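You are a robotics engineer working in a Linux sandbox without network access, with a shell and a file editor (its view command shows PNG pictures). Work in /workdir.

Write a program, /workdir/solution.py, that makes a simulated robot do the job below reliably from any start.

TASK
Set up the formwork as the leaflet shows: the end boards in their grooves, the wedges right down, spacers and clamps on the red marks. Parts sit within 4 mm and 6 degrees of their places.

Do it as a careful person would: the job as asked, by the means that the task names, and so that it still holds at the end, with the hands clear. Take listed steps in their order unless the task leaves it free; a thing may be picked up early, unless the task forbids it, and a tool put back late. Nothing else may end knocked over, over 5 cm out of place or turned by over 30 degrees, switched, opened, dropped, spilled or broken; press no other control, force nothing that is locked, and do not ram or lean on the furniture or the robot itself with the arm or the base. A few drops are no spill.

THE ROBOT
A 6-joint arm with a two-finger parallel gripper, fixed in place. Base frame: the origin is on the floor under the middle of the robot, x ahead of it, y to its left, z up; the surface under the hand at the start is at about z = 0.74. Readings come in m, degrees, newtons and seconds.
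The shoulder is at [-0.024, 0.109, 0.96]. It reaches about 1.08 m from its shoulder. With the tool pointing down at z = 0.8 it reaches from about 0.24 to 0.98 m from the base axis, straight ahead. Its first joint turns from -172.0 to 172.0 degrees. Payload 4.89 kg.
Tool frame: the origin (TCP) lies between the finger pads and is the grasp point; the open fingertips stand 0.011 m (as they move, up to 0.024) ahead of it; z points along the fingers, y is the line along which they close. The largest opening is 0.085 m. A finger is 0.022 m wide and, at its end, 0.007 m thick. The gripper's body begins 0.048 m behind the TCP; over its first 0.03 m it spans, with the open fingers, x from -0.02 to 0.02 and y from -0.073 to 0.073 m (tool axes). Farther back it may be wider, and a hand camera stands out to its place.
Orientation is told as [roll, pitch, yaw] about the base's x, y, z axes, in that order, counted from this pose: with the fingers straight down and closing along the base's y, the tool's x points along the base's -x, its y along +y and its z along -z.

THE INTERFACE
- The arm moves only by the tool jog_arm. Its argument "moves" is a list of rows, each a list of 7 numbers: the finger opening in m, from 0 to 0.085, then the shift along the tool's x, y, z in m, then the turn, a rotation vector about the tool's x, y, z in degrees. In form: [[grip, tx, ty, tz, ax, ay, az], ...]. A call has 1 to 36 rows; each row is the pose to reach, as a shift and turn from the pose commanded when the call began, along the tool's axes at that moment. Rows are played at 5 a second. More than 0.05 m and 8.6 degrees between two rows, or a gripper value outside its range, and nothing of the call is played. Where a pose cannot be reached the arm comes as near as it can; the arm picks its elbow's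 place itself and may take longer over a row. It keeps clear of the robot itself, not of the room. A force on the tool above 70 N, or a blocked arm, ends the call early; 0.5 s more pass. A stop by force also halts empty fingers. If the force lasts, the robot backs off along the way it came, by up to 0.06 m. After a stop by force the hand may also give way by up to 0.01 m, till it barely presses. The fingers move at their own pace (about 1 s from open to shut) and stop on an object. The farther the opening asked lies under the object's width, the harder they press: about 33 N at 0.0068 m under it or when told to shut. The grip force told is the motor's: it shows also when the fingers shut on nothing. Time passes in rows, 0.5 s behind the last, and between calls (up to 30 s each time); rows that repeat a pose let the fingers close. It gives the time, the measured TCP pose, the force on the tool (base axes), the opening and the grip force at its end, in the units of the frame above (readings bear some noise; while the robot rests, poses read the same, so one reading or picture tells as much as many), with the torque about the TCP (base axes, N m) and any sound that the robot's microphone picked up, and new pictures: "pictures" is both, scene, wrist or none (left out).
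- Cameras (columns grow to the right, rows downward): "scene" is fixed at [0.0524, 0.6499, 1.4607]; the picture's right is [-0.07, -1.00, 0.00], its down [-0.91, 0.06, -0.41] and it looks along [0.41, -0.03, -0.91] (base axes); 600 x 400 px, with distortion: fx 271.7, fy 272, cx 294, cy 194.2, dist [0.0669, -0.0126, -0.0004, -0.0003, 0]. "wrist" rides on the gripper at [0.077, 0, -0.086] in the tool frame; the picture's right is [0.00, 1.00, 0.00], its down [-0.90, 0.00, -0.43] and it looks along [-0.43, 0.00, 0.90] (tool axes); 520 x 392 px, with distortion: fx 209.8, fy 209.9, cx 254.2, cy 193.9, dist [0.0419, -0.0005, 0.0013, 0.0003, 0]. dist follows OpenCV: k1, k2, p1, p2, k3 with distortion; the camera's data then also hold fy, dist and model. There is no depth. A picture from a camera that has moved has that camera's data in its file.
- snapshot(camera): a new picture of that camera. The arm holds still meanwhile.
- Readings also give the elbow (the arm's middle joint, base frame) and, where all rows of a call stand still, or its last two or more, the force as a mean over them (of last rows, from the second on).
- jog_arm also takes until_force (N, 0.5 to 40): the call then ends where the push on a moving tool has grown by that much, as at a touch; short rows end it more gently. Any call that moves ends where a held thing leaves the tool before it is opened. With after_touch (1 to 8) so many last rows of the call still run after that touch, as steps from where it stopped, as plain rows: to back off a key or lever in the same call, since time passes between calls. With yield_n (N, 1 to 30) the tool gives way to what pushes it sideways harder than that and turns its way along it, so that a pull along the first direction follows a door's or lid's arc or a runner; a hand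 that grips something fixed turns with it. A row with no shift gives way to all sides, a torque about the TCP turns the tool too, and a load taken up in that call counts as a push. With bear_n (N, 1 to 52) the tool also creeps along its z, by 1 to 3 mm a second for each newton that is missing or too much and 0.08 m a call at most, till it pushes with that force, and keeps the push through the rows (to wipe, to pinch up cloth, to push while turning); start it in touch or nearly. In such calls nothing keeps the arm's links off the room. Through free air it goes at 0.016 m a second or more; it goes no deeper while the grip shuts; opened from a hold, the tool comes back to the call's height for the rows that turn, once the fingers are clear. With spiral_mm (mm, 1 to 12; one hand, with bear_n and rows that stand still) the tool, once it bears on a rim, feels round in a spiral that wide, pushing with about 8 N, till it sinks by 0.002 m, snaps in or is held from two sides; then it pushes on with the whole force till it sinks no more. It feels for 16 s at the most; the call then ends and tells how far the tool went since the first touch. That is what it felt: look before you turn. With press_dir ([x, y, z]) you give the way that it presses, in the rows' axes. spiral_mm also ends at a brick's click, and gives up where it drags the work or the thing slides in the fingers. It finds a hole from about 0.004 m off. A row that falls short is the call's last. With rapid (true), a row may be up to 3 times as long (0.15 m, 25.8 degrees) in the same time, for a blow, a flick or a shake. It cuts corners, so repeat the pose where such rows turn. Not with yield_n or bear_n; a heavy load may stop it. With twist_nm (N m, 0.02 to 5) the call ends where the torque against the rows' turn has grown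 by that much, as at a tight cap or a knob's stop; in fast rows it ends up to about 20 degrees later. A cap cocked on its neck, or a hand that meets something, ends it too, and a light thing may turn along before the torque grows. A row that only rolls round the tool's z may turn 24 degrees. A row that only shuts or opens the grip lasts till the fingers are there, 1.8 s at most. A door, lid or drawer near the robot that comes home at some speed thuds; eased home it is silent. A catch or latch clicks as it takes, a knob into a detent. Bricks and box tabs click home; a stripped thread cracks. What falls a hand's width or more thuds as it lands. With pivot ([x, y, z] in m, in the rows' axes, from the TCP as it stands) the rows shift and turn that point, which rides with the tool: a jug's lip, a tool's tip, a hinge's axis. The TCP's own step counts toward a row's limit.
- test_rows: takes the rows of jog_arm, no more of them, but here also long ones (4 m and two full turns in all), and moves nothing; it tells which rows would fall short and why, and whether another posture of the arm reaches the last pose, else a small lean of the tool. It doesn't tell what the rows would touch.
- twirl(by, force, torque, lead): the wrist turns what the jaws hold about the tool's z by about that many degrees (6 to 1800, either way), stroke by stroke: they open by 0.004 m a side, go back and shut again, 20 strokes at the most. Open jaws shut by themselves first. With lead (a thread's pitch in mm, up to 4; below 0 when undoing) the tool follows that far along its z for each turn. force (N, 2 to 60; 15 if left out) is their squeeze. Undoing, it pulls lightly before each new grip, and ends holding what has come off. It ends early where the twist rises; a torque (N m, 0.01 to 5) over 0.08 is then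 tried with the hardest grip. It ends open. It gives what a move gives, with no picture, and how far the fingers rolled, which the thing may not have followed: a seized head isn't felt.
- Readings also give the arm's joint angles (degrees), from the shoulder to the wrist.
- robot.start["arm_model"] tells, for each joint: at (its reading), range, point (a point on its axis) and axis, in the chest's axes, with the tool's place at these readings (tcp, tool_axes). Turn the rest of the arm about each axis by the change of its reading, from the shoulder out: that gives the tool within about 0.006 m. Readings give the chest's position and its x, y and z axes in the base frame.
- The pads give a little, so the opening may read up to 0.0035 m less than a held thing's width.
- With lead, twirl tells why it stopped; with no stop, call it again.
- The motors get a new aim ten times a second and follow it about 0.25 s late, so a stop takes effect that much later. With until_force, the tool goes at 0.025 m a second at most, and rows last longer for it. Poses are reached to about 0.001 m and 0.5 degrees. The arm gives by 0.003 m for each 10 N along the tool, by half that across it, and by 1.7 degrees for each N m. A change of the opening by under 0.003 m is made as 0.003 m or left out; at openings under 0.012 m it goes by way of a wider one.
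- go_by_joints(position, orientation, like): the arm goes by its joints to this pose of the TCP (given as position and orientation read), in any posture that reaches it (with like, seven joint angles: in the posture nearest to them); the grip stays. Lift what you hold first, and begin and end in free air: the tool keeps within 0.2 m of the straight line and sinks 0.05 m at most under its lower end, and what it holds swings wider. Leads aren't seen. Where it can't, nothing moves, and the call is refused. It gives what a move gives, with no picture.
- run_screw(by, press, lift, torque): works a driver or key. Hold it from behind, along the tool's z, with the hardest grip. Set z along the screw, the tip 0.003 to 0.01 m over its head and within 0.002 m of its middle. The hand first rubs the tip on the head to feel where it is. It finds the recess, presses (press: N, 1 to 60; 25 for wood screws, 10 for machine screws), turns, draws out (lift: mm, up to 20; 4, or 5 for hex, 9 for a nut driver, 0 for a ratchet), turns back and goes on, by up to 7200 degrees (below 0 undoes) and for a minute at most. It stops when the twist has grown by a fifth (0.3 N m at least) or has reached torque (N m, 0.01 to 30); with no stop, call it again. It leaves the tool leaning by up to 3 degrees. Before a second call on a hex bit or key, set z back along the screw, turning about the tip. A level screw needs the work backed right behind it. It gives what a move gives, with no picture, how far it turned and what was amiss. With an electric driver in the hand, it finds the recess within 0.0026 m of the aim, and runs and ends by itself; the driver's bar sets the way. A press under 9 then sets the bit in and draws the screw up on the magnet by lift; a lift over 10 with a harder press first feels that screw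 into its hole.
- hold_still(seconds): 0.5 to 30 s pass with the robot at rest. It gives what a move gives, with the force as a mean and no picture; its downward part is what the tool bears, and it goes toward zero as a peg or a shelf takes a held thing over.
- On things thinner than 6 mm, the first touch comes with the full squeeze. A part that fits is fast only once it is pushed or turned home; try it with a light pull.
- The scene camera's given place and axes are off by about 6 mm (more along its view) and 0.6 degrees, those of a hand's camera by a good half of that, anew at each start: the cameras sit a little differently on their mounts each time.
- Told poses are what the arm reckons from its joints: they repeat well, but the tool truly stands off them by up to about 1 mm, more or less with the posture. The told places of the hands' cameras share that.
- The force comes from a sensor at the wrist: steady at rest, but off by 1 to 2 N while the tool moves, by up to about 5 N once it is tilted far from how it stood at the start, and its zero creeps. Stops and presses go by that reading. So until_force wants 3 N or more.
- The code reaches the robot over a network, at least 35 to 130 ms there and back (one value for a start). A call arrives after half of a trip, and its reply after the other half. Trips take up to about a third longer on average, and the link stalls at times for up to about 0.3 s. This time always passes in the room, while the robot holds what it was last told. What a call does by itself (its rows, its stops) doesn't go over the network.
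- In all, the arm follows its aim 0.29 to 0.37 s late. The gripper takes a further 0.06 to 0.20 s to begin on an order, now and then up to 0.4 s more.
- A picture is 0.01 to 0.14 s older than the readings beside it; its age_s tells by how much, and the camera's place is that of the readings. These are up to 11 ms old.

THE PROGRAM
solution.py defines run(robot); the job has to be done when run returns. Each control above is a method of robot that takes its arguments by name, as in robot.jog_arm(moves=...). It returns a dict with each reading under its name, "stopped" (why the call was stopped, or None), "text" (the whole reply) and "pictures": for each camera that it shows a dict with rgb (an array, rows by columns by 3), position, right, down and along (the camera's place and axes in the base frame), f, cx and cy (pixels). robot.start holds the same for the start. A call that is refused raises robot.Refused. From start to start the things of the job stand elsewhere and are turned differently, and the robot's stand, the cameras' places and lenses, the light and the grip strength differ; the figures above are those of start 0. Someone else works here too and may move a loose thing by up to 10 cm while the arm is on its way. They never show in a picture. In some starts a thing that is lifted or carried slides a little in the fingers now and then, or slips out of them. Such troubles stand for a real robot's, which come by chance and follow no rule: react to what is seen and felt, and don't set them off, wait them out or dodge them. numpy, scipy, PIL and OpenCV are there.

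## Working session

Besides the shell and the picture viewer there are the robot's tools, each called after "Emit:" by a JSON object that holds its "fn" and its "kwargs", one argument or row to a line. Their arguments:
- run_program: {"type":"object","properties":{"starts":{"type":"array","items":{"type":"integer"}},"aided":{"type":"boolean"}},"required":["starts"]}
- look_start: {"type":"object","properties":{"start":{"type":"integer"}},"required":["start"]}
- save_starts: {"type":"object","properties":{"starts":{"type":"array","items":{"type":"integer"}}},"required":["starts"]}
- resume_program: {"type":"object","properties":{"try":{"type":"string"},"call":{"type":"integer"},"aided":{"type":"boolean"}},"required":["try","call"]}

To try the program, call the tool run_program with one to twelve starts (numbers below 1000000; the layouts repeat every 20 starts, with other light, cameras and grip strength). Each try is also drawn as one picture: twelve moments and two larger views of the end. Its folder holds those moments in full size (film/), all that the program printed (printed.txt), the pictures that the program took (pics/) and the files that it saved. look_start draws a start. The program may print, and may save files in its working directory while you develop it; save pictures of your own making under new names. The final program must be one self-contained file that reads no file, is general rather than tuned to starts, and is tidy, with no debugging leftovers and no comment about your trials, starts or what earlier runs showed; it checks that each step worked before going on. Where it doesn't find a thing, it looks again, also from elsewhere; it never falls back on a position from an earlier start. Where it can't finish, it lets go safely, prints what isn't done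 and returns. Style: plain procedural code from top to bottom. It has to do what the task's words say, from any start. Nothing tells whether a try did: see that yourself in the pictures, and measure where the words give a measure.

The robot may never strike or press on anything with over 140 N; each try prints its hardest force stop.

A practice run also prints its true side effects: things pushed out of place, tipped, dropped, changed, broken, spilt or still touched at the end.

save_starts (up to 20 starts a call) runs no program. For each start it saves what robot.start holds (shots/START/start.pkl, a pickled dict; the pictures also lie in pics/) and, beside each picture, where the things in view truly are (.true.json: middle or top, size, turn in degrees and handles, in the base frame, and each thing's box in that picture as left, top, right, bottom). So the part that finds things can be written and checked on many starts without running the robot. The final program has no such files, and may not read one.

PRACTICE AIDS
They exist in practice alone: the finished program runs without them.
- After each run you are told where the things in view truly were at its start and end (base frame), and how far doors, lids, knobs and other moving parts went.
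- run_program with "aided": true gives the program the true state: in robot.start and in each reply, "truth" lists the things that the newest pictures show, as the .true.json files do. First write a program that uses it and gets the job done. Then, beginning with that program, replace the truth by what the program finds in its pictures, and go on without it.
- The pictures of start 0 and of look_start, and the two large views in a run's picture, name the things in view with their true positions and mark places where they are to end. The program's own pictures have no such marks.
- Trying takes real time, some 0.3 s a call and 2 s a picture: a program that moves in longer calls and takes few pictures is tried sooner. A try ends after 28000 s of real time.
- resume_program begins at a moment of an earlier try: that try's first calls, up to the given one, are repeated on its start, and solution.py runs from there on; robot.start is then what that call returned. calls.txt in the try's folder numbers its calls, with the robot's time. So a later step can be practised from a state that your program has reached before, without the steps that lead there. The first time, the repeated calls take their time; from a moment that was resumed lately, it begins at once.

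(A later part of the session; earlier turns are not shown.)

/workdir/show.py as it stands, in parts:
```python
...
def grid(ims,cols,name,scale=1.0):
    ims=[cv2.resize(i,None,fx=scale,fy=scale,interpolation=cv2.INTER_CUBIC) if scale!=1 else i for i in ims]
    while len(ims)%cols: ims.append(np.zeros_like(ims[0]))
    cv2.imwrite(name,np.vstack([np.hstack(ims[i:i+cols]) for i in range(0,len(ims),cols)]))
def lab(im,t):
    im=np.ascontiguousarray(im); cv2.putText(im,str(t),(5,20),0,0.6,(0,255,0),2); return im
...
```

```bash
cd /workdir && cat src/d_move.py x_survey.py show.py
```

```text
# ---------------------------------------------------------------- moving

DOWN = spin(y=180)


def note(reply):
    """Keeps a reply's readings."""
    tool = np.eye(4)
    tool[:3, :3] = Rotation.from_euler("xyz", reply["orientation"], degrees=True).as_matrix()
    state["tool"] = frame(np.array(reply["position"]) * 1000) @ tool @ DOWN
    state["opening"] = min(reply["width"] * 1000, 85.3)
    state["force"] = np.array(reply.get("mean force") or reply["force"], float)
    state["reply"] = reply
    return reply


def play(poses, grip=None, **options):
    """Plays tool poses as rows; tells whether all were played to the end."""
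    if grip is not None:
        state["grip"] = float(np.clip(grip, 0, 85))
    for first in range(0, len(poses), 36):
        batch = poses[first:first + 36]
        steps = [inv(state["aim"]) @ pose for pose in batch]
        rows = [[state["grip"] / 1000, *(step[:3, 3] / 1000).tolist(), *turn_of(step).tolist()] for step in steps]
        reply = note(state["robot"].jog_arm(moves=rows, **options))
        miss = inv(batch[-1]) @ state["tool"]
        if reply["stopped"] or norm(miss[:3, 3]) > 12 or norm(turn_of(miss)) > 4:
            state["aim"] = state["tool"]
            return False
        state["aim"] = batch[-1]
    return True


def lean_and_yaw(tool):
    """Splits the tool's turn into a lean and a yaw, the yaw counted so as to pass the wrist's free range."""
    axis = np.cross((0, 0, -1), tool[:3, 2])
    lean = axis / max(norm(axis), 1e-9) * np.degrees(np.arctan2(norm(axis), -tool[2, 2]))
    joints = posture(tool)
    middle = joints["swing"] - joints["roll"] if joints else heading(tool[:3, 3]) - 12
    return np.r_[lean[:2], middle + wrap(heading(-(spin(*-lean) @ tool)[:3, 0]) - middle)]


def glide(start, goal, step=45.0, turn=8.0):
    """Poses along a straight line that speed up and slow down smoothly."""
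    first, last = (np.r_[pose[:3, 3], lean_and_yaw(pose)] for pose in (start, goal))
    span = last - first
    count = int(1.5 * max(norm(span[:3]) / step, (norm(span[3:5]) + abs(span[5])) / turn)) + 1
    share = np.arange(1, count + 1) / count
    return [frame(p[:3], (p[3], p[4], 0)) @ spin(z=p[5]) @ DOWN for p in first + span * (share ** 2 * (3 - 2 * share))[:, None]]


def clearance(tool, opening, things, load=None, limit=40.0):
    """The least gap between the things and the arm, the hand and its load (kind, pose in the tool)."""
    joints = posture(tool)
    if joints is None:
        return -100.0
    opening = round(opening)
    if opening not in state["balls"]:
        state["balls"][opening] = hand_balls(opening)
    hand = state["balls"][opening]
    points, radii = np.vstack([carry(tool, hand[:, :3]), joints["balls"][:, :3]]), np.r_[hand[:, 3], joints["balls"][:, 3]]
    if load is not None:
        body = carry(tool @ load[1], SHAPES[load[0]]["probes"])
        points, radii = np.vstack([points, body]), np.r_[radii, np.zeros(len(body))]
    return min(limit, (points[:, 2] - radii).min() - state["table"], gap(points, radii, things, limit))


def gap(points, radii, things, limit=40.0):
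    """The least gap between some balls and the things."""
    least = limit
    for thing in things:
        shape, pose = SHAPES[thing["kind"]], thing["pose"]
        local = (points - pose[:3, 3]) @ pose[:3, :3]
        near = (abs(local - shape["middle"]) - shape["half"]).max(1) - radii < least
        if near.any():
            least = min(least, (distance(local[near], shape["solids"]) - radii[near]).min())
    return least


def route(start, goal, opening, things, load=None):
    """The lowest clear way from one tool pose to another: up, across and down. None if there is none."""
    top = max(start[2, 3], goal[2, 3])
    inward = [frame(-pose[:3, 3] * (1, 1, 0) * 0.14) for pose in (start, goal)]
    ends = [clearance(pose, opening, things, load) for pose in (start, goal)]
    for wanted in (14.0, 7.0):
        for rise in (0, 25, 55, 100, 160, 230):
            above = [raised(pose, top + rise - pose[2, 3]) for pose in (start, goal)]
            drawn = [pull @ pose for pull, pose in zip(inward, above)]
            for stops in (above, [above[0], drawn[1]], [drawn[0], above[1]], drawn, [above[0], *drawn, above[1]]):
                stops = [start, *stops, goal]
                legs = [(a, b) for a, b in zip(stops, stops[1:]) if not np.allclose(a, b, atol=1e-3)]
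                if all(clearance(pose, opening, things, load, wanted) >= need(pose, start, goal, ends, wanted)
                       for leg in legs for pose in glide(*leg, 18, 6)):
                    return [pose for leg in legs for pose in glide(*leg)] + [goal]
    return None


def need(pose, start, goal, ends, wanted):
    """The gap asked of a pose on a route: near its ends, no more than they have."""
    return min(wanted, *(end - 1 + 0.15 * norm(pose[:3, 3] - at[:3, 3]) for at, end in zip((start, goal), ends)))


def obstacles(*but):
    return [thing for thing in state["things"] if thing["pose"] is not None and not any(thing is other for other in but)]


def travel(goal, grip=None):
    """Takes the empty hand to a pose by a clear way."""
    opening = max(state["opening"], state["grip"] if grip is None else grip)
    path = route(state["aim"], goal, opening, obstacles())
    if path is None:
        raise Trouble("no clear way for the hand")
    if not play(path, grip):
        back_off()
        raise Trouble("the hand was stopped on its way")


def back_off(by=60):
    play(glide(state["aim"], raised(state["aim"], by), 15))


def snap(camera="wrist"):
    """A new picture."""
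    reply = state["robot"].snapshot(camera=camera)
    if camera == "scene":
        return make_view(reply["pictures"][camera])
    return make_view(reply["pictures"][camera], state["tool"], state["opening"])


def looking(target, yaw, away, pitch):
    """The tool pose from which the hand camera has a point in the free middle of its picture."""
    tool = spin(z=yaw) @ spin(y=pitch) @ DOWN
    return frame(np.array(target) - tool[:3, :3] @ (np.array((77, 0, -86)) + away * np.array((-0.26, 0, 0.966)))) @ tool


import pickle,time
def run(robot):
    state.update(robot=robot,mount=np.eye(4),balls={},table=740.,things=[],grip=85.)
    learn_arm(robot.start); note(robot.start); state['aim']=state['tool']
    v=make_view(robot.start['pictures']['scene']); res=[]
    for g in guesses('plate',np.eye(4),[v],(frame((0,0,740)),100,900,-700,900),4):
        for f in (0,180):
            T=fit('plate',g@spin(z=f),[v],doubt=(20,20,6,.5,.5,5),reaches=(3,2,1.5)); res.append((rate('plate',T,[v])[0],T))
    T=max(res,key=lambda r:r[0])[1]; yaw=heading(T[:3,0]); T=frame((*T[:2,3],740),(0,0,yaw))
    state['things']=[dict(kind='plate',pose=T),dict(kind='leaflet',pose=T@frame((0,330,0)))]
    LOG=[]
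    def look(goal,tag):
        try: travel(goal)
        except Trouble as e: print(tag,e); return
        r=robot.snapshot(camera='wrist')
        LOG.append(dict(tag=tag,pic=r['pictures']['wrist'],tool=state['tool'],opening=state['opening'],truth=r.get('truth')))
        if len(LOG)==1: print(r.keys(),r['text'])
        e=inv(goal)@state['tool']; print(tag,e[:3,3].round(2),turn_of(e).round(2))
    c=carry(T,(0,0,21)); az=heading(c)-12
    for dy,away,pitch in ((0,300,10),(0,230,-15),(90,250,-12),(150,270,15),(-90,250,-12)):
        look(looking(c,az+dy,away,pitch),'cal')
    for u,v in ((0,220),(-300,130),(-480,30),(-330,-80),(300,-180),(480,-120),(480,80),(300,20),(250,240),(430,260)):
        c=carry(T,(u,v,0))
        for pitch in (10,0,-10,-20,-30):
            g=looking(c,heading(c-(60,0,0)),370,pitch)
            if clearance(g,85,obstacles())>20: look(g,(u,v,pitch)); break
        else: print('none',u,v)
    pickle.dump(dict(plate=T,log=LOG),open('log.pkl','wb'))
    EXTRA()
def EXTRA(): pass
import pickle,cv2,numpy as np,sys
def grid(ims,cols,name,scale=1.0):
    ims=[cv2.resize(i,None,fx=scale,fy=scale,interpolation=cv2.INTER_CUBIC) if scale!=1 else i for i in ims]
    while len(ims)%cols: ims.append(np.zeros_like(ims[0]))
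    cv2.imwrite(name,np.vstack([np.hstack(ims[i:i+cols]) for i in range(0,len(ims),cols)]))
def lab(im,t):
    im=np.ascontiguousarray(im); cv2.putText(im,str(t),(5,20),0,0.6,(0,255,0),2); return im
if __name__=='__main__':
    L=pickle.load(open(sys.argv[1],'rb')); ids=[int(x) for x in sys.argv[4].split(',')]
    grid([lab(L[i]['pictures']['wrist']['rgb'][::-1,::-1,::-1][60:,60:460].copy(),i) for i in ids],int(sys.argv[2]),'v/a.png',float(sys.argv[3]))
```

Emit:
{"fn": "run_program", "kwargs": {
  "starts": [0,3,7,9,12,16],
  "aided": true
}}

```text
start 0: the program ran to its end; ended at 100 s after 54 calls; force stops 0; side effects: none; picture: runs/006_start0/film.png
truly, at the start (base frame, m): side board middle [0.273, 0.756, 0.775], turned 45.0 degrees; end board middle [0.61, 0.39, 0.775], turned 23.0 degrees; oak wedge middle [0.669, 0.561, 0.782], turned 147.0 degrees; bar spacer middle [0.455, 0.18, 0.753], turned 57.0 degrees; reinforcing bar middle [0.149, 0.889, 0.757], turned -52.0 degrees; duct pipe middle [0.554, 0.341, 0.775], turned 18.0 degrees; form clamp middle [0.687, 0.277, 0.761], turned -42.0 degrees; side board middle [0.344, 0.895, 0.775], turned 48.0 degrees; end board middle [0.645, 0.45, 0.775], turned 47.0 degrees; oak wedge middle [0.878, 0.571, 0.782], turned -133.0 degrees; bar spacer middle [0.469, 0.353, 0.753], turned -40.0 degrees; reinforcing bar middle [0.174, 0.856, 0.757], turned -52.0 degrees; duct pipe middle [0.738, 0.143, 0.775], turned 109.0 degrees; form clamp middle [0.741, 0.269, 0.761], turned -48.0 degrees
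truly, at the end (base frame, m): side board middle [0.273, 0.756, 0.775], turned 45.0 degrees; end board middle [0.61, 0.39, 0.775], turned 23.0 degrees; oak wedge middle [0.669, 0.561, 0.782], turned 147.0 degrees; bar spacer middle [0.455, 0.18, 0.753], turned 57.0 degrees; reinforcing bar middle [0.149, 0.889, 0.757], turned -52.0 degrees; duct pipe middle [0.554, 0.341, 0.775], turned 18.0 degrees; form clamp middle [0.687, 0.277, 0.761], turned -42.0 degrees; side board middle [0.344, 0.895, 0.775], turned 48.0 degrees; end board middle [0.645, 0.45, 0.775], turned 47.0 degrees; oak wedge middle [0.878, 0.571, 0.782], turned -133.0 degrees; bar spacer middle [0.469, 0.353, 0.753], turned -40.0 degrees; reinforcing bar middle [0.174, 0.856, 0.757], turned -52.0 degrees; duct pipe middle [0.738, 0.143, 0.775], turned 109.0 degrees; form clamp middle [0.741, 0.269, 0.761], turned -48.0 degrees; leaflet middle [0.663, 0.779, 0.873], turned -42.0 degrees; wedge stand middle [0.742, 0.488, 0.758], turned -45.0 degrees
1.0]]
stopped in row 20: the force on the tool changed by as much as was asked; the commanded pose now lies on the row's line, as far along as the tool got
still [ 0.25  0.05 44.6 ] aim [ 0.25  0.05 44.6 ] [0.4, -0.1, 0.6] [0.14, -0.21, 0.65] None 86.4 [0.0, 0.0, 44.5]
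up15 [ 0.32  0.26 59.3 ] aim [2.50e-01 5.00e-02 5.96e+01] [0.2, -0.1, -0.1] None None 87.9 [0.0, 0.0, 44.5]
touch [ 0.46  0.4  44.5 ] aim [ 0.46  0.4  44.5 ] [0.0, -0.1, 0.8] None stopped in row 10: the force on the tool changed by as much as was asked; the commanded pose now lies on the row's line, as far along as the tool got 90.6 [0.0, 0.0, 44.5]
clock: 90.6
position: [0.4365, 0.5848, 0.7845]
orientation: [0.0, 0.0, 44.5]
force: [0.0, -0.1, 0.8]
ft_torque: [0.02, -0.01, 0.0]
width: 0.0
grip_force: 24.8
joint angles: [46.1, 41.5, 0.0, 88.3, 129.9, 90.0, 1.7]
elbow: [0.2501, 0.2079, 1.278]
joints allow a turn about the tool's z of: [170.0, -170.0]
chest position: [0.0, 0.0001, 0.96]
chest axes: [[1.0, 0.0, 0.0], [0.0, 1.0, 0.0], [0.0, 0.0, 1.0]]
stopped in row 10: the force on the tool changed by as much as was asked; the commanded pose now lies on the row's line, as far along as the tool got
still [ 0.39  0.47 44.5 ] aim [ 0.46  0.4  44.5 ] [0.3, -0.3, 0.6] [0.01, -0.18, 0.62] None 91.9 [0.0, 0.0, 44.5]
up15 [ 0.39  0.33 59.7 ] aim [ 0.46  0.4  59.5 ] [0.0, -0.3, 0.0] None None 93.4 [0.0, 0.0, 44.5]
touch [ 0.39  0.47 44.5 ] aim [ 0.39  0.47 44.5 ] [-0.1, 0.3, 1.0] None stopped in row 6: the force on the tool changed by as much as was asked; the commanded pose now lies on the row's line, as far along as the tool got 95.1 [0.0, 0.0, 44.5]
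clock: 95.1
position: [0.4365, 0.5849, 0.7845]
orientation: [0.0, 0.0, 44.5]
force: [-0.1, 0.3, 1.0]
ft_torque: [0.0, -0.05, 0.01]
width: 0.0
grip_force: 25.1
joint angles: [46.1, 41.5, 0.0, 88.3, 129.8, 90.0, 1.7]
elbow: [0.2499, 0.208, 1.278]
joints allow a turn about the tool's z of: [170.0, -170.0]
chest position: [0.0, 0.0001, 0.96]
chest axes: [[1.0, 0.0, 0.0], [0.0, 1.0, 0.0], [0.0, 0.0, 1.0]]
stopped in row 6: the force on the tool changed by as much as was asked; the commanded pose now lies on the row's line, as far along as the tool got
still [ 0.39  0.47 44.5 ] aim [ 0.39  0.47 44.5 ] [-0.3, 0.0, 0.7] [-0.22, 0.15, 0.85] None 96.5 [0.0, 0.0, 44.5]
up15 [ 0.25  0.33 59.4 ] aim [ 0.39  0.47 59.5 ] [0.0, -0.3, -0.1] None None 98.0 [0.0, 0.0, 44.5]
up [  0.32  -0.31 120.1 ] aim [  0.39   0.47 119.5 ] [0.0, 0.1, -0.2] None None 99.5 [0.0, 0.0, 44.5]

start 3: the program ran to its end; ended at 102 s after 54 calls; force stops 0; side effects: none; picture: runs/006_start3/film.png
truly, at the start (base frame, m): side board middle [0.336, 0.698, 0.775], turned -132.0 degrees; end board middle [0.703, 0.32, 0.775], turned 47.0 degrees; oak wedge middle [0.832, 0.436, 0.788], turned -21.0 degrees; bar spacer middle [0.626, 0.158, 0.753], turned 128.0 degrees; reinforcing bar middle [0.228, 0.812, 0.757], turned -61.0 degrees; duct pipe middle [0.765, 0.487, 0.775], turned 77.0 degrees; form clamp middle [0.767, 0.224, 0.761], turned -46.0 degrees; side board middle [0.308, 0.746, 0.775], turned 45.0 degrees; end board middle [0.76, 0.36, 0.775], turned 62.0 degrees; oak wedge middle [0.895, 0.411, 0.788], turned -21.0 degrees; bar spacer middle [0.647, 0.311, 0.753], turned 134.0 degrees; reinforcing bar middle [0.247, 0.776, 0.757], turned -61.0 degrees; duct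 pipe middle [0.858, 0.192, 0.775], turned -14.0 degrees; form clamp middle [0.791, 0.084, 0.761], turned -48.0 degrees
truly, at the end (base frame, m): side board middle [0.336, 0.698, 0.775], turned -132.0 degrees; end board middle [0.703, 0.32, 0.775], turned 47.0 degrees; oak wedge middle [0.832, 0.436, 0.788], turned -21.0 degrees; bar spacer middle [0.626, 0.158, 0.753], turned 128.0 degrees; reinforcing bar middle [0.228, 0.812, 0.757], turned -61.0 degrees; duct pipe middle [0.765, 0.487, 0.775], turned 77.0 degrees; side board middle [0.308, 0.746, 0.775], turned 45.0 degrees; end board middle [0.76, 0.36, 0.775], turned 62.0 degrees; oak wedge middle [0.895, 0.411, 0.788], turned -21.0 degrees; bar spacer middle [0.647, 0.311, 0.753], turned 134.0 degrees; reinforcing bar middle [0.247, 0.776, 0.757], turned -61.0 degrees; leaflet middle [0.736, 0.766, 0.873], turned -43.0 degrees; wedge stand middle [0.864, 0.424, 0.758], turned -21.0 degrees; bar rack middle [0.238, 0.794, 0.75], turned -61.0 degrees

stopped in row 21: the force on the tool changed by as much as was asked; the commanded pose now lies on the row's line, as far along as the tool got
still [ 0.21  0.57 44.  ] aim [ 0.21  0.57 44.  ] [-0.1, 0.3, 0.1] [0.01, 0.4, 0.24] None 88.5 [0.0, 0.0, 44.6]
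up15 [ 0.21  0.57 59.4 ] aim [ 0.21  0.57 59.  ] [-0.2, -0.2, -0.7] None None 90.0 [0.0, 0.0, 44.6]
touch [ 0.7   0.22 43.9 ] aim [ 0.7   0.22 43.9 ] [0.2, 0.5, 0.5] None stopped in row 11: the force on the tool changed by as much as was asked; the commanded pose now lies on the row's line, as far along as the tool got 92.7 [0.0, 0.1, 44.6]
clock: 92.7
position: [0.512, 0.5133, 0.7839]
orientation: [0.0, 0.1, 44.6]
force: [0.2, 0.5, 0.5]
ft_torque: [-0.05, 0.02, -0.01]
width: 0.0
grip_force: 30.6
joint angles: [37.3, 40.4, 0.0, 90.7, 131.0, 90.0, -7.3]
elbow: [0.275, 0.173, 1.2842]
joints allow a turn about the tool's z of: [180.0, -160.0]
chest position: [-0.0001, -0.0001, 0.96]
chest axes: [[1.0, 0.0, 0.0], [0.0, 1.0, 0.0], [0.0, 0.0, 1.0]]
stopped in row 11: the force on the tool changed by as much as was asked; the commanded pose now lies on the row's line, as far along as the tool got
still [ 0.7   0.22 43.9 ] aim [ 0.7   0.22 43.9 ] [0.2, 0.1, 0.0] [0.19, 0.22, 0.22] None 94.1 [0.0, 0.0, 44.6]
up15 [ 0.42  0.36 59.  ] aim [ 0.7   0.22 58.9 ] [0.1, 0.2, -0.5] None None 95.6 [0.0, 0.0, 44.6]
touch [ 0.42  0.5  44.1 ] aim [ 0.42  0.5  44.1 ] [0.0, 0.4, 0.5] None stopped in row 6: the force on the tool changed by as much as was asked; the commanded pose now lies on the row's line, as far along as the tool got 97.4 [0.0, 0.1, 44.6]
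clock: 97.4
position: [0.512, 0.5137, 0.7841]
orientation: [0.0, 0.1, 44.6]
force: [0.0, 0.4, 0.5]
ft_torque: [-0.04, 0.0, -0.01]
width: 0.0
grip_force: 30.6
joint angles: [37.3, 40.4, 0.0, 90.7, 131.0, 90.0, -7.3]
elbow: [0.275, 0.1731, 1.2841]
joints allow a turn about the tool's z of: [180.0, -160.0]
chest position: [-0.0001, -0.0001, 0.96]
chest axes: [[1.0, 0.0, 0.0], [0.0, 1.0, 0.0], [0.0, 0.0, 1.0]]
stopped in row 6: the force on the tool changed by as much as was asked; the commanded pose now lies on the row's line, as far along as the tool got
still [ 0.42  0.5  44.1 ] aim [ 0.42  0.5  44.1 ] [0.0, 0.3, 0.2] [0.06, 0.29, 0.36] None 98.7 [0.0, 0.0, 44.6]
up15 [ 0.56  0.08 59.3 ] aim [ 0.42  0.5  59.1 ] [0.2, 0.3, -0.7] None None 100.2 [0.0, 0.0, 44.6]
up [2.800e-01 7.000e-02 1.188e+02] aim [  0.42   0.5  119.1 ] [0.0, 0.2, -0.8] None None 101.8 [0.0, 0.1, 44.6]

start 7: the program ran to its end; ended at 102 s after 54 calls; force stops 0; side effects: none; picture: runs/006_start7/film.png
truly, at the start (base frame, m): side board middle [0.274, 0.717, 0.775], turned -133.0 degrees; end board middle [0.664, 0.388, 0.775], turned 36.0 degrees; oak wedge middle [0.682, 0.629, 0.782], turned 30.0 degrees; bar spacer middle [0.439, 0.296, 0.753], turned 79.0 degrees; reinforcing bar middle [0.14, 0.858, 0.757], turned -29.0 degrees; duct pipe middle [0.563, 0.311, 0.775], turned 160.0 degrees; form clamp middle [0.875, 0.365, 0.761], turned -63.0 degrees; side board middle [0.405, 0.774, 0.775], turned 43.0 degrees; end board middle [0.754, 0.422, 0.775], turned 36.0 degrees; oak wedge middle [0.834, 0.447, 0.788], turned -43.0 degrees; bar spacer middle [0.7, 0.278, 0.753], turned -139.0 degrees; reinforcing bar middle [0.176, 0.838, 0.757], turned -29.0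 degrees; duct pipe middle [0.914, 0.487, 0.775], turned -22.0 degrees; form clamp middle [0.669, 0.16, 0.761], turned -37.0 degrees
truly, at the end (base frame, m): side board middle [0.274, 0.717, 0.775], turned -133.0 degrees; end board middle [0.664, 0.388, 0.775], turned 36.0 degrees; oak wedge middle [0.682, 0.629, 0.782], turned 30.0 degrees; bar spacer middle [0.439, 0.296, 0.753], turned 79.0 degrees; reinforcing bar middle [0.14, 0.858, 0.757], turned -29.0 degrees; duct pipe middle [0.563, 0.311, 0.775], turned 160.0 degrees; form clamp middle [0.875, 0.365, 0.761], turned -63.0 degrees; side board middle [0.405, 0.774, 0.775], turned 43.0 degrees; end board middle [0.754, 0.422, 0.775], turned 36.0 degrees; oak wedge middle [0.834, 0.447, 0.788], turned -43.0 degrees; bar spacer middle [0.7, 0.278, 0.753], turned -139.0 degrees; reinforcing bar middle [0.176, 0.838, 0.757], turned -29.0 degrees; duct pipe middle [0.914, 0.487, 0.775], turned -22.0 degrees; form clamp middle [0.669, 0.16, 0.761], turned -37.0 degrees; leaflet middle [0.772, 0.738, 0.873], turned -44.0 degrees; wedge stand middle [0.809, 0.471, 0.758], turned -43.0 degrees
as the tool got
still [-4.50e-01 -2.00e-02  4.44e+01] aim [-4.50e-01 -2.00e-02  4.44e+01] [0.5, 0.4, 0.8] [0.62, 0.4, 0.69] None 88.4 [0.0, 0.0, 44.8]
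up15 [-5.90e-01 -2.00e-02  5.89e+01] aim [-4.50e-01 -2.00e-02  5.94e+01] [0.4, 0.3, -0.4] None None 89.9 [0.0, 0.0, 44.8]
touch [-0.52  0.05 44.3 ] aim [-0.52  0.05 44.3 ] [0.1, 0.2, 0.9] None stopped in row 10: the force on the tool changed by as much as was asked; the commanded pose now lies on the row's line, as far along as the tool got 92.5 [0.0, 0.1, 44.8]
clock: 92.5
position: [0.4937, 0.5888, 0.7843]
orientation: [0.0, 0.1, 44.8]
force: [0.1, 0.2, 0.9]
ft_torque: [-0.03, 0.01, 0.02]
width: 0.0
grip_force: 21.3
joint angles: [43.1, 45.4, 0.0, 80.8, 126.2, 90.0, -1.7]
elbow: [0.2771, 0.212, 1.2581]
joints allow a turn about the tool's z of: [170.0, -170.0]
chest position: [-0.0002, 0.0001, 0.9599]
chest axes: [[1.0, 0.0, 0.0], [0.0, 1.0, 0.0], [0.0, 0.0, 1.0]]
stopped in row 10: the force on the tool changed by as much as was asked; the commanded pose now lies on the row's line, as far along as the tool got
still [-0.52  0.05 44.3 ] aim [-0.52  0.05 44.3 ] [0.3, 0.2, 0.3] [0.23, 0.03, 0.38] None 93.9 [0.0, 0.0, 44.8]
up15 [-0.38 -0.09 59.3 ] aim [-5.20e-01  5.00e-02  5.93e+01] [0.1, -0.1, -0.3] None None 95.5 [0.0, 0.0, 44.8]
touch [-5.90e-01 -2.00e-02  4.43e+01] aim [-5.90e-01 -2.00e-02  4.43e+01] [0.5, 0.6, 1.1] None stopped in row 7: the force on the tool changed by as much as was asked; the commanded pose now lies on the row's line, as far along as the tool got 97.3 [0.1, 0.1, 44.8]
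clock: 97.3
position: [0.4936, 0.5888, 0.7843]
orientation: [0.1, 0.1, 44.8]
force: [0.5, 0.6, 1.1]
ft_torque: [-0.06, 0.05, 0.02]
width: 0.0
grip_force: 20.9
joint angles: [43.1, 45.4, 0.0, 80.8, 126.2, 90.0, -1.7]
elbow: [0.2762, 0.2121, 1.2582]
joints allow a turn about the tool's z of: [170.0, -170.0]
chest position: [-0.0002, 0.0001, 0.9599]
chest axes: [[1.0, 0.0, 0.0], [0.0, 1.0, 0.0], [0.0, 0.0, 1.0]]
stopped in row 7: the force on the tool changed by as much as was asked; the commanded pose now lies on the row's line, as far along as the tool got
still [-5.90e-01 -2.00e-02  4.43e+01] aim [-5.90e-01 -2.00e-02  4.43e+01] [0.2, 0.4, 0.7] [0.35, 0.3, 0.69] None 98.7 [0.0, 0.0, 44.8]
up15 [-6.60e-01  5.00e-02  5.93e+01] aim [-5.90e-01 -2.00e-02  5.93e+01] [0.5, 0.1, 0.1] None None 100.2 [0.0, 0.0, 44.8]
up [ -0.52  -0.24 119.5 ] aim [-5.900e-01 -2.000e-02  1.193e+02] [0.4, 0.3, 0.0] None None 101.8 [0.0, 0.0, 44.8]

start 9: the program ran to its end; ended at 101 s after 54 calls; force stops 0; side effects: none; picture: runs/006_start9/film.png
truly, at the start (base frame, m): side board middle [0.208, 0.758, 0.775], turned -134.0 degrees; end board middle [0.64, 0.506, 0.775], turned 52.0 degrees; oak wedge middle [0.651, 0.594, 0.782], turned -155.0 degrees; bar spacer middle [0.362, 0.363, 0.753], turned -138.0 degrees; reinforcing bar middle [0.186, 0.987, 0.757], turned -53.0 degrees; duct pipe middle [0.553, 0.209, 0.775], turned -157.0 degrees; form clamp middle [0.761, 0.436, 0.761], turned -54.0 degrees; side board middle [0.248, 0.878, 0.775], turned 38.0 degrees; end board middle [0.697, 0.512, 0.775], turned 47.0 degrees; oak wedge middle [0.767, 0.535, 0.788], turned -45.0 degrees; bar spacer middle [0.591, 0.453, 0.753], turned -25.0 degrees;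 reinforcing bar middle [0.211, 0.954, 0.757], turned -53.0 degrees; duct pipe middle [0.591, 0.321, 0.775], turned -41.0 degrees; form clamp middle [0.715, 0.205, 0.761], turned -34.0 degrees
truly, at the end (base frame, m): side board middle [0.208, 0.758, 0.775], turned -134.0 degrees; end board middle [0.64, 0.506, 0.775], turned 52.0 degrees; oak wedge middle [0.651, 0.594, 0.782], turned -155.0 degrees; bar spacer middle [0.362, 0.363, 0.753], turned -138.0 degrees; reinforcing bar middle [0.186, 0.987, 0.757], turned -53.0 degrees; duct pipe middle [0.553, 0.209, 0.775], turned -157.0 degrees; form clamp middle [0.761, 0.436, 0.761], turned -54.0 degrees; side board middle [0.248, 0.878, 0.775], turned 38.0 degrees; end board middle [0.697, 0.512, 0.775], turned 47.0 degrees; oak wedge middle [0.767, 0.535, 0.788], turned -45.0 degrees; bar spacer middle [0.591, 0.453, 0.753], turned -25.0 degrees; reinforcing bar middle [0.211, 0.954, 0.757], turned -53.0 degrees; duct pipe middle [0.591, 0.321, 0.775], turned -41.0 degrees; leaflet middle [0.713, 0.854, 0.873], turned -41.0 degrees; wedge stand middle [0.742, 0.559, 0.758], turned -45.0 degrees; bar rack middle [0.199, 0.97, 0.75], turned -53.0 degrees
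he tool changed by as much as was asked; the commanded pose now lies on the row's line, as far along as the tool got
still [ 0.12  0.28 44.8 ] aim [ 0.12  0.28 44.8 ] [-0.1, -0.4, 0.4] [-0.02, -0.24, 0.56] None 87.9 [0.0, -0.1, 45.2]
up15 [ 0.19  0.35 59.7 ] aim [ 0.12  0.28 59.8 ] [-0.3, 0.0, 0.2] None None 89.3 [0.0, -0.1, 45.2]
touch [-0.3  -0.56 44.9 ] aim [-0.3  -0.56 44.9 ] [-0.4, -0.4, 1.1] None stopped in row 10: the force on the tool changed by as much as was asked; the commanded pose now lies on the row's line, as far along as the tool got 92.0 [0.0, 0.0, 45.2]
clock: 92.0
position: [0.4323, 0.6538, 0.7849]
orientation: [0.0, 0.0, 45.2]
force: [-0.4, -0.4, 1.1]
ft_torque: [0.04, -0.03, 0.0]
width: 0.0
grip_force: 28.8
joint angles: [50.0, 47.8, 0.0, 76.1, 123.9, 90.0, 4.8]
elbow: [0.2571, 0.2458, 1.2461]
joints allow a turn about the tool's z of: [170.0, -180.0]
chest position: [-0.0, -0.0001, 0.9599]
chest axes: [[1.0, 0.0, 0.0], [0.0, 1.0, 0.0], [0.0, 0.0, 1.0]]
stopped in row 10: the force on the tool changed by as much as was asked; the commanded pose now lies on the row's line, as far along as the tool got
still [-0.3  -0.42 44.9 ] aim [-0.3  -0.56 44.9 ] [0.1, 0.1, 0.7] [-0.04, -0.2, 0.52] None 93.3 [0.0, -0.1, 45.2]
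up15 [-2.00e-02 -4.20e-01  5.97e+01] aim [-0.3  -0.56 59.9 ] [0.5, 0.1, -0.2] None None 94.7 [0.0, -0.1, 45.2]
touch [ 0.19 -0.35 44.9 ] aim [ 0.19 -0.35 44.9 ] [-0.1, -0.1, 1.4] None stopped in row 6: the force on the tool changed by as much as was asked; the commanded pose now lies on the row's line, as far along as the tool got 96.5 [0.0, 0.0, 45.2]
clock: 96.5
position: [0.4328, 0.6536, 0.7849]
orientation: [0.0, 0.0, 45.2]
force: [-0.1, -0.1, 1.4]
ft_torque: [-0.03, 0.01, 0.0]
width: 0.0
grip_force: 28.1
joint angles: [50.0, 47.8, 0.0, 76.0, 123.9, 90.0, 4.8]
elbow: [0.2569, 0.2459, 1.2449]
joints allow a turn about the tool's z of: [170.0, -180.0]
chest position: [-0.0, -0.0001, 0.9599]
chest axes: [[1.0, 0.0, 0.0], [0.0, 1.0, 0.0], [0.0, 0.0, 1.0]]
stopped in row 6: the force on the tool changed by as much as was asked; the commanded pose now lies on the row's line, as far along as the tool got
still [ 0.19 -0.21 44.9 ] aim [ 0.19 -0.35 44.9 ] [-0.2, 0.0, 0.7] [-0.04, 0.06, 0.72] None 97.9 [0.0, -0.1, 45.2]
up15 [-0.09  0.21 59.8 ] aim [ 0.19 -0.35 59.9 ] [-0.3, -0.2, 0.0] None None 99.4 [0.0, -0.1, 45.2]
up [ 1.200e-01 -2.800e-01  1.205e+02] aim [  0.19  -0.35 119.9 ] [-0.1, 0.3, -0.3] None None 100.8 [0.0, -0.1, 45.2]

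start 12: the program ran to its end; ended at 100 s after 54 calls; force stops 0; side effects: none; picture: runs/006_start12/film.png
truly, at the start (base frame, m): side board middle [0.358, 0.676, 0.775], turned -130.0 degrees; end board middle [0.706, 0.364, 0.775], turned 33.0 degrees; oak wedge middle [0.797, 0.509, 0.782], turned -26.0 degrees; bar spacer middle [0.558, 0.283, 0.753], turned 171.0 degrees; reinforcing bar middle [0.226, 0.867, 0.757], turned -38.0 degrees; duct pipe middle [0.969, 0.367, 0.775], turned -169.0 degrees; form clamp middle [0.852, 0.248, 0.761], turned 121.0 degrees; side board middle [0.319, 0.74, 0.775], turned 50.0 degrees; end board middle [0.76, 0.37, 0.775], turned 46.0 degrees; oak wedge middle [0.838, 0.388, 0.788], turned -43.0 degrees; bar spacer middle [0.695, 0.271, 0.753], turned -48.0 degrees; reinforcing bar middle [0.258, 0.842, 0.757], turned -38.0 degrees; duct pipe middle [1.014, 0.277, 0.775], turned -154.0 degrees; form clamp middle [0.711, 0.093, 0.761], turned 151.0 degrees
truly, at the end (base frame, m): side board middle [0.358, 0.676, 0.775], turned -130.0 degrees; end board middle [0.706, 0.364, 0.775], turned 33.0 degrees; oak wedge middle [0.797, 0.509, 0.782], turned -26.0 degrees; bar spacer middle [0.558, 0.283, 0.753], turned 171.0 degrees; reinforcing bar middle [0.226, 0.867, 0.757], turned -38.0 degrees; duct pipe middle [0.969, 0.367, 0.775], turned -169.0 degrees; form clamp middle [0.852, 0.248, 0.761], turned 121.0 degrees; side board middle [0.319, 0.74, 0.775], turned 50.0 degrees; end board middle [0.76, 0.37, 0.775], turned 46.0 degrees; oak wedge middle [0.838, 0.388, 0.788], turned -43.0 degrees; reinforcing bar middle [0.258, 0.842, 0.757], turned -38.0 degrees; duct pipe middle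 [1.014, 0.277, 0.775], turned -154.0 degrees; leaflet middle [0.673, 0.788, 0.873], turned -49.0 degrees; wedge stand middle [0.814, 0.411, 0.758], turned -43.0 degrees; bar rack middle [0.242, 0.854, 0.75], turned -38.0 degrees
ped in row 20: the force on the tool changed by as much as was asked; the commanded pose now lies on the row's line, as far along as the tool got
still [-0.42  0.17 44.  ] aim [-0.35  0.24 44.  ] [0.4, -0.2, 0.1] [0.43, 0.09, 0.29] None 87.3 [0.1, 0.0, 45.6]
up15 [-4.90e-01 -4.00e-02  5.92e+01] aim [-0.35  0.24 59.  ] [0.3, 0.1, -0.7] None None 88.8 [0.1, 0.0, 45.6]
touch [-0.56  0.17 44.1 ] aim [-0.56  0.17 44.1 ] [0.4, 0.3, 0.6] None stopped in row 10: the force on the tool changed by as much as was asked; the commanded pose now lies on the row's line, as far along as the tool got 91.3 [0.1, 0.0, 45.6]
clock: 91.3
position: [0.5072, 0.5156, 0.7841]
orientation: [0.1, 0.0, 45.6]
force: [0.4, 0.3, 0.6]
ft_torque: [-0.03, 0.04, 0.01]
width: 0.0
grip_force: 24.6
joint angles: [37.7, 40.2, 0.0, 91.0, 131.2, 89.9, -7.9]
elbow: [0.273, 0.173, 1.2841]
joints allow a turn about the tool's z of: [180.0, -160.0]
chest position: [0.0001, -0.0, 0.9601]
chest axes: [[1.0, 0.0, 0.0], [0.0, 1.0, 0.0], [0.0, 0.0, 1.0]]
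stopped in row 10: the force on the tool changed by as much as was asked; the commanded pose now lies on the row's line, as far along as the tool got
still [-0.56  0.17 44.1 ] aim [-0.56  0.17 44.1 ] [0.4, 0.0, 0.3] [0.31, 0.11, 0.4] None 92.6 [0.1, 0.0, 45.6]
up15 [-0.42  0.17 59.  ] aim [-0.56  0.17 59.1 ] [0.2, 0.1, -0.8] None None 94.1 [0.1, 0.0, 45.6]
touch [-0.56  0.31 44.  ] aim [-0.56  0.31 44.  ] [0.8, 0.9, 0.9] None stopped in row 6: the force on the tool changed by as much as was asked; the commanded pose now lies on the row's line, as far along as the tool got 95.9 [0.1, 0.1, 45.6]
clock: 95.9
position: [0.5073, 0.5157, 0.784]
orientation: [0.1, 0.1, 45.6]
force: [0.8, 0.9, 0.9]
ft_torque: [-0.08, 0.04, 0.01]
width: 0.0
grip_force: 24.4
joint angles: [37.7, 40.2, 0.0, 91.0, 131.1, 89.9, -7.9]
elbow: [0.2728, 0.174, 1.2839]
joints allow a turn about the tool's z of: [180.0, -160.0]
chest position: [0.0001, -0.0, 0.9601]
chest axes: [[1.0, 0.0, 0.0], [0.0, 1.0, 0.0], [0.0, 0.0, 1.0]]
stopped in row 6: the force on the tool changed by as much as was asked; the commanded pose now lies on the row's line, as far along as the tool got
still [-0.56  0.17 44.  ] aim [-0.56  0.31 44.  ] [0.6, 0.6, 0.4] [0.64, 0.67, 0.54] None 97.2 [0.1, 0.0, 45.6]
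up15 [-0.91  0.25 58.9 ] aim [-0.56  0.31 59.  ] [0.7, 0.2, -0.4] None None 98.7 [0.1, 0.0, 45.6]
up [-8.40e-01  3.00e-02  1.19e+02] aim [ -0.56   0.31 119.  ] [0.4, 0.5, -0.3] None None 100.2 [0.1, 0.0, 45.6]

start 16: the program ran to its end; ended at 99 s after 54 calls; force stops 0; side effects: none; picture: runs/006_start16/film.png
truly, at the start (base frame, m): side board middle [0.615, 0.367, 0.775], turned -178.0 degrees; end board middle [0.644, -0.178, 0.775], turned 24.0 degrees; oak wedge middle [0.727, -0.125, 0.747], turned 25.0 degrees; bar spacer middle [0.439, -0.129, 0.753], turned -118.0 degrees; reinforcing bar middle [0.739, 0.549, 0.757], turned -61.0 degrees; duct pipe middle [0.796, 0.003, 0.775], turned -148.0 degrees; form clamp middle [0.577, -0.276, 0.761], turned -83.0 degrees; side board middle [0.665, 0.425, 0.775], turned -2.0 degrees; end board middle [0.697, -0.176, 0.775], turned 4.0 degrees; oak wedge middle [0.779, -0.266, 0.788], turned -79.0 degrees; bar spacer middle [0.555, -0.13, 0.753], turned -113.0 degrees; reinforcing bar middle [0.759, 0.513, 0.757], turned -61.0 degrees; duct pipe middle [0.743, -0.027, 0.775], turned 33.0 degrees; form clamp middle [0.481, -0.396, 0.761], turned -147.0 degrees; wedge stand middle [0.772, -0.232, 0.758], turned -79.0 degrees; leaflet middle [0.945, 0.105, 0.873], turned -90.0 degrees
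truly, at the end (base frame, m): side board middle [0.615, 0.367, 0.775], turned -178.0 degrees; end board middle [0.644, -0.178, 0.775], turned 24.0 degrees; oak wedge middle [0.727, -0.125, 0.747], turned 25.0 degrees; bar spacer middle [0.439, -0.129, 0.753], turned -118.0 degrees; reinforcing bar middle [0.739, 0.549, 0.757], turned -61.0 degrees; duct pipe middle [0.796, 0.003, 0.775], turned -148.0 degrees; form clamp middle [0.577, -0.276, 0.761], turned -83.0 degrees; side board middle [0.665, 0.425, 0.775], turned -2.0 degrees; end board middle [0.697, -0.176, 0.775], turned 4.0 degrees; bar spacer middle [0.555, -0.13, 0.753], turned -113.0 degrees; reinforcing bar middle [0.759, 0.513, 0.757], turned -61.0 degrees; duct pipe middle [0.743, -0.027, 0.775], turned 33.0 degrees; form clamp middle [0.481, -0.396, 0.761], turned -147.0 degrees; leaflet middle [0.945, 0.105, 0.873], turned -90.0 degrees; wedge stand middle [0.772, -0.232, 0.758], turned -79.0 degrees
as asked; the commanded pose now lies on the row's line, as far along as the tool got
still [-0.24  0.47 44.  ] aim [-0.24  0.37 44.  ] [-0.1, 0.1, 0.5] [-0.14, 0.23, 0.66] None 85.8 [0.1, 0.1, 0.0]
up15 [-0.14  0.47 59.1 ] aim [-0.24  0.37 59.  ] [0.0, -0.2, -0.1] None None 87.3 [0.1, 0.1, 0.0]
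touch [ 0.06  0.37 44.  ] aim [ 0.06  0.37 44.  ] [-0.5, 0.0, 0.5] None stopped in row 10: the force on the tool changed by as much as was asked; the commanded pose now lies on the row's line, as far along as the tool got 89.9 [0.1, 0.1, -0.1]
clock: 89.9
position: [0.6255, 0.1086, 0.784]
orientation: [0.1, 0.1, -0.1]
force: [-0.5, 0.0, 0.5]
ft_torque: [0.01, -0.03, 0.0]
width: 0.0
grip_force: 19.9
joint angles: [-2.6, 29.8, 0.0, 110.7, 140.4, 89.9, -2.5]
elbow: [0.2709, -0.0031, 1.3291]
joints allow a turn about the tool's z of: [170.0, -170.0]
chest position: [-0.0001, 0.0, 0.9601]
chest axes: [[1.0, 0.0, 0.0], [0.0, 1.0, 0.0], [0.0, 0.0, 1.0]]
stopped in row 10: the force on the tool changed by as much as was asked; the commanded pose now lies on the row's line, as far along as the tool got
still [ 0.06  0.37 44.  ] aim [ 0.06  0.37 44.  ] [-0.2, 0.0, -0.1] [-0.21, -0.05, 0.12] None 91.2 [0.1, 0.1, 0.0]
up15 [-0.14  0.27 59.2 ] aim [ 0.06  0.37 59.  ] [-0.5, -0.1, -0.2] None None 92.7 [0.1, 0.1, -0.1]
touch [ 7.0e-02 -3.0e-02  4.4e+01] aim [ 7.0e-02 -3.0e-02  4.4e+01] [-0.4, 0.1, 1.4] None stopped in row 6: the force on the tool changed by as much as was asked; the commanded pose now lies on the row's line, as far along as the tool got 94.5 [0.1, 0.1, -0.1]
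clock: 94.5
position: [0.6251, 0.1086, 0.784]
orientation: [0.1, 0.1, -0.1]
force: [-0.4, 0.1, 1.4]
ft_torque: [-0.01, -0.01, 0.0]
width: 0.0
grip_force: 20.1
joint angles: [-2.6, 29.8, 0.0, 110.8, 140.4, 89.9, -2.6]
elbow: [0.2712, -0.0029, 1.329]
joints allow a turn about the tool's z of: [170.0, -170.0]
chest position: [-0.0001, 0.0, 0.9601]
chest axes: [[1.0, 0.0, 0.0], [0.0, 1.0, 0.0], [0.0, 0.0, 1.0]]
stopped in row 6: the force on the tool changed by as much as was asked; the commanded pose now lies on the row's line, as far along as the tool got
still [-3.0e-02  7.0e-02  4.4e+01] aim [ 7.0e-02 -3.0e-02  4.4e+01] [-0.3, -0.1, 0.6] [-0.27, 0.0, 0.51] None 95.9 [0.1, 0.1, -0.1]
up15 [-0.14  0.27 59.  ] aim [ 7.0e-02 -3.0e-02  5.9e+01] [-0.2, -0.3, 0.5] None None 97.4 [0.1, 0.1, 0.0]
up [-1.300e-01  7.000e-02  1.192e+02] aim [ 7.00e-02 -3.00e-02  1.19e+02] [-0.4, -0.1, 0.1] None None 98.9 [0.1, 0.1, 0.0]
```

View /workdir/start0/pics/000_scene.png

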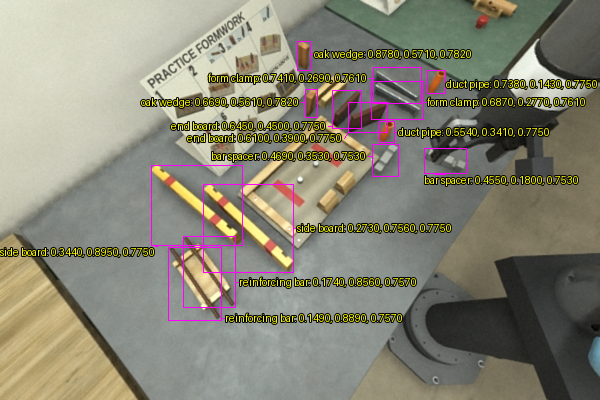

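```bash
cd /workdir && cat > sv.py <<'E'
import pickle,sys
from show import *
D=pickle.load(open(sys.argv[1]+'/log.pkl','rb'))['log']
print([d['tag'] for d in D]); print(D[6]['truth'][:2])
grid([lab(D[i]['pic']['rgb'][::-1,::-1,::-1].copy(),i) for i in range(5,len(D))],4,'v/a.png',0.9)
E
python sv.py runs/006_start0; cat shots/16/pics/*scene.true.json | head -60
```

```text
['cal', 'cal', 'cal', 'cal', 'cal', (0, 220, -10), (-300, 130, -10), (-480, 30, -10), (-330, -80, 10), (300, -180, 10), (480, -120, 10), (480, 80, 0), (300, 20, 10), (250, 240, -10), (430, 260, -20)]
[{'name': 'side board', 'centre': [0.273, 0.756, 0.775], 'size': [0.3, 0.021, 0.07], 'yaw': 45.0, 'tilt': 0, 'foot_top_z': [0.74, 0.81]}, {'name': 'end board', 'centre': [0.61, 0.39, 0.775], 'size': [0.015, 0.115, 0.07], 'yaw': 23.0, 'tilt': 0, 'foot_top_z': [0.74, 0.81]}]
{"time_s": 0.0, "things": [{"name": "side board", "centre": [0.615, 0.367, 0.775], "size": [0.3, 0.021, 0.07], "yaw": -178.0, "tilt": 0, "foot_top_z": [0.74, 0.81], "box": [207, 208, 338, 288]}, {"name": "end board", "centre": [0.644, -0.178, 0.775], "size": [0.015, 0.115, 0.07], "yaw": 24.0, "tilt": 0, "foot_top_z": [0.74, 0.81], "box": [346, 104, 355, 141]}, {"name": "oak wedge", "centre": [0.727, -0.125, 0.747], "size": [0.035, 0.02, 0.085], "yaw": 25.0, "tilt": 87, "foot_top_z": [0.735, 0.76], "box": [314, 122, 325, 136]}, {"name": "bar spacer", "centre": [0.439, -0.129, 0.753], "size": [0.102, 0.022, 0.027], "yaw": -118.0, "tilt": 0, "foot_top_z": [0.74, 0.767], "box": [390, 143, 422, 165]}, {"name": "reinforcing bar", "centre": [0.739, 0.549, 0.757], "size": [0.01, 0.01, 0.215], "yaw": -61.0, "tilt": 90, "foot_top_z": [0.751, 0.762], "box": [106, 291, 222, 298]}, {"name": "duct pipe", "centre": [0.796, 0.003, 0.775], "size": [0.025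, 0.025, 0.07], "yaw": -148.0, "tilt": 0, "foot_top_z": [0.74, 0.81], "box": [278, 125, 287, 148]}, {"name": "form clamp", "centre": [0.577, -0.276, 0.761], "size": [0.02, 0.162, 0.042], "yaw": -83.0, "tilt": 0, "foot_top_z": [0.74, 0.782], "box": [354, 106, 404, 128]}, {"name": "side board", "centre": [0.665, 0.425, 0.775], "size": [0.3, 0.021, 0.07], "yaw": -2.0, "tilt": 0, "foot_top_z": [0.74, 0.81], "box": [173, 214, 298, 304]}, {"name": "end board", "centre": [0.697, -0.176, 0.775], "size": [0.015, 0.115, 0.07], "yaw": 4.0, "tilt": 0, "foot_top_z": [0.74, 0.81], "box": [326, 100, 344, 135]}, {"name": "oak wedge", "centre": [0.779, -0.266, 0.788], "size": [0.035, 0.02, 0.085], "yaw": -79.0, "tilt": 0, "foot_top_z": [0.746, 0.831], "box": [321, 83, 329, 110]}, {"name": "bar spacer", "centre": [0.555, -0.13, 0.753], "size": [0.102, 0.022, 0.027], "yaw": -113.0, "tilt": 0, "foot_top_z": [0.74, 0.767], "box": [356, 132, 384, 149]}, {"name": "reinforcing bar", "centre": [0.759, 0.513, 0.757], "size": [0.01, 0.01, 0.215], "yaw": -61.0, "tilt": 90, "foot_top_z": [0.751, 0.762], "box": [116, 272, 226, 278]}, {"name": "duct pipe", "centre": [0.743, -0.027, 0.775], "size": [0.025, 0.025, 0.07], "yaw": 33.0, "tilt": 0, "foot_top_z": [0.74, 0.81], "box": [298, 125, 307, 148]}, {"name": "form clamp", "centre": [0.481, -0.396, 0.761], "size": [0.02, 0.162, 0.042], "yaw": -147.0, "tilt": 0, "foot_top_z": [0.74, 0.782], "box": [403, 91, 428, 126]}, {"name": "wedge stand", "centre": [0.772, -0.232, 0.758], "size": [0.12, 0.05, 0.036], "yaw": -79.0, "tilt": 0, "foot_top_z": [0.74, 0.776], "box": [310, 95, 333, 122]}, {"name": "leaflet", "centre": [0.945, 0.105, 0.873], "size": [0.42, 0.193, 0.265], "yaw": -90.0, "tilt": 0, "foot_top_z": [0.74, 1.005], "box": [119, 30, 286, 202]}]}
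```

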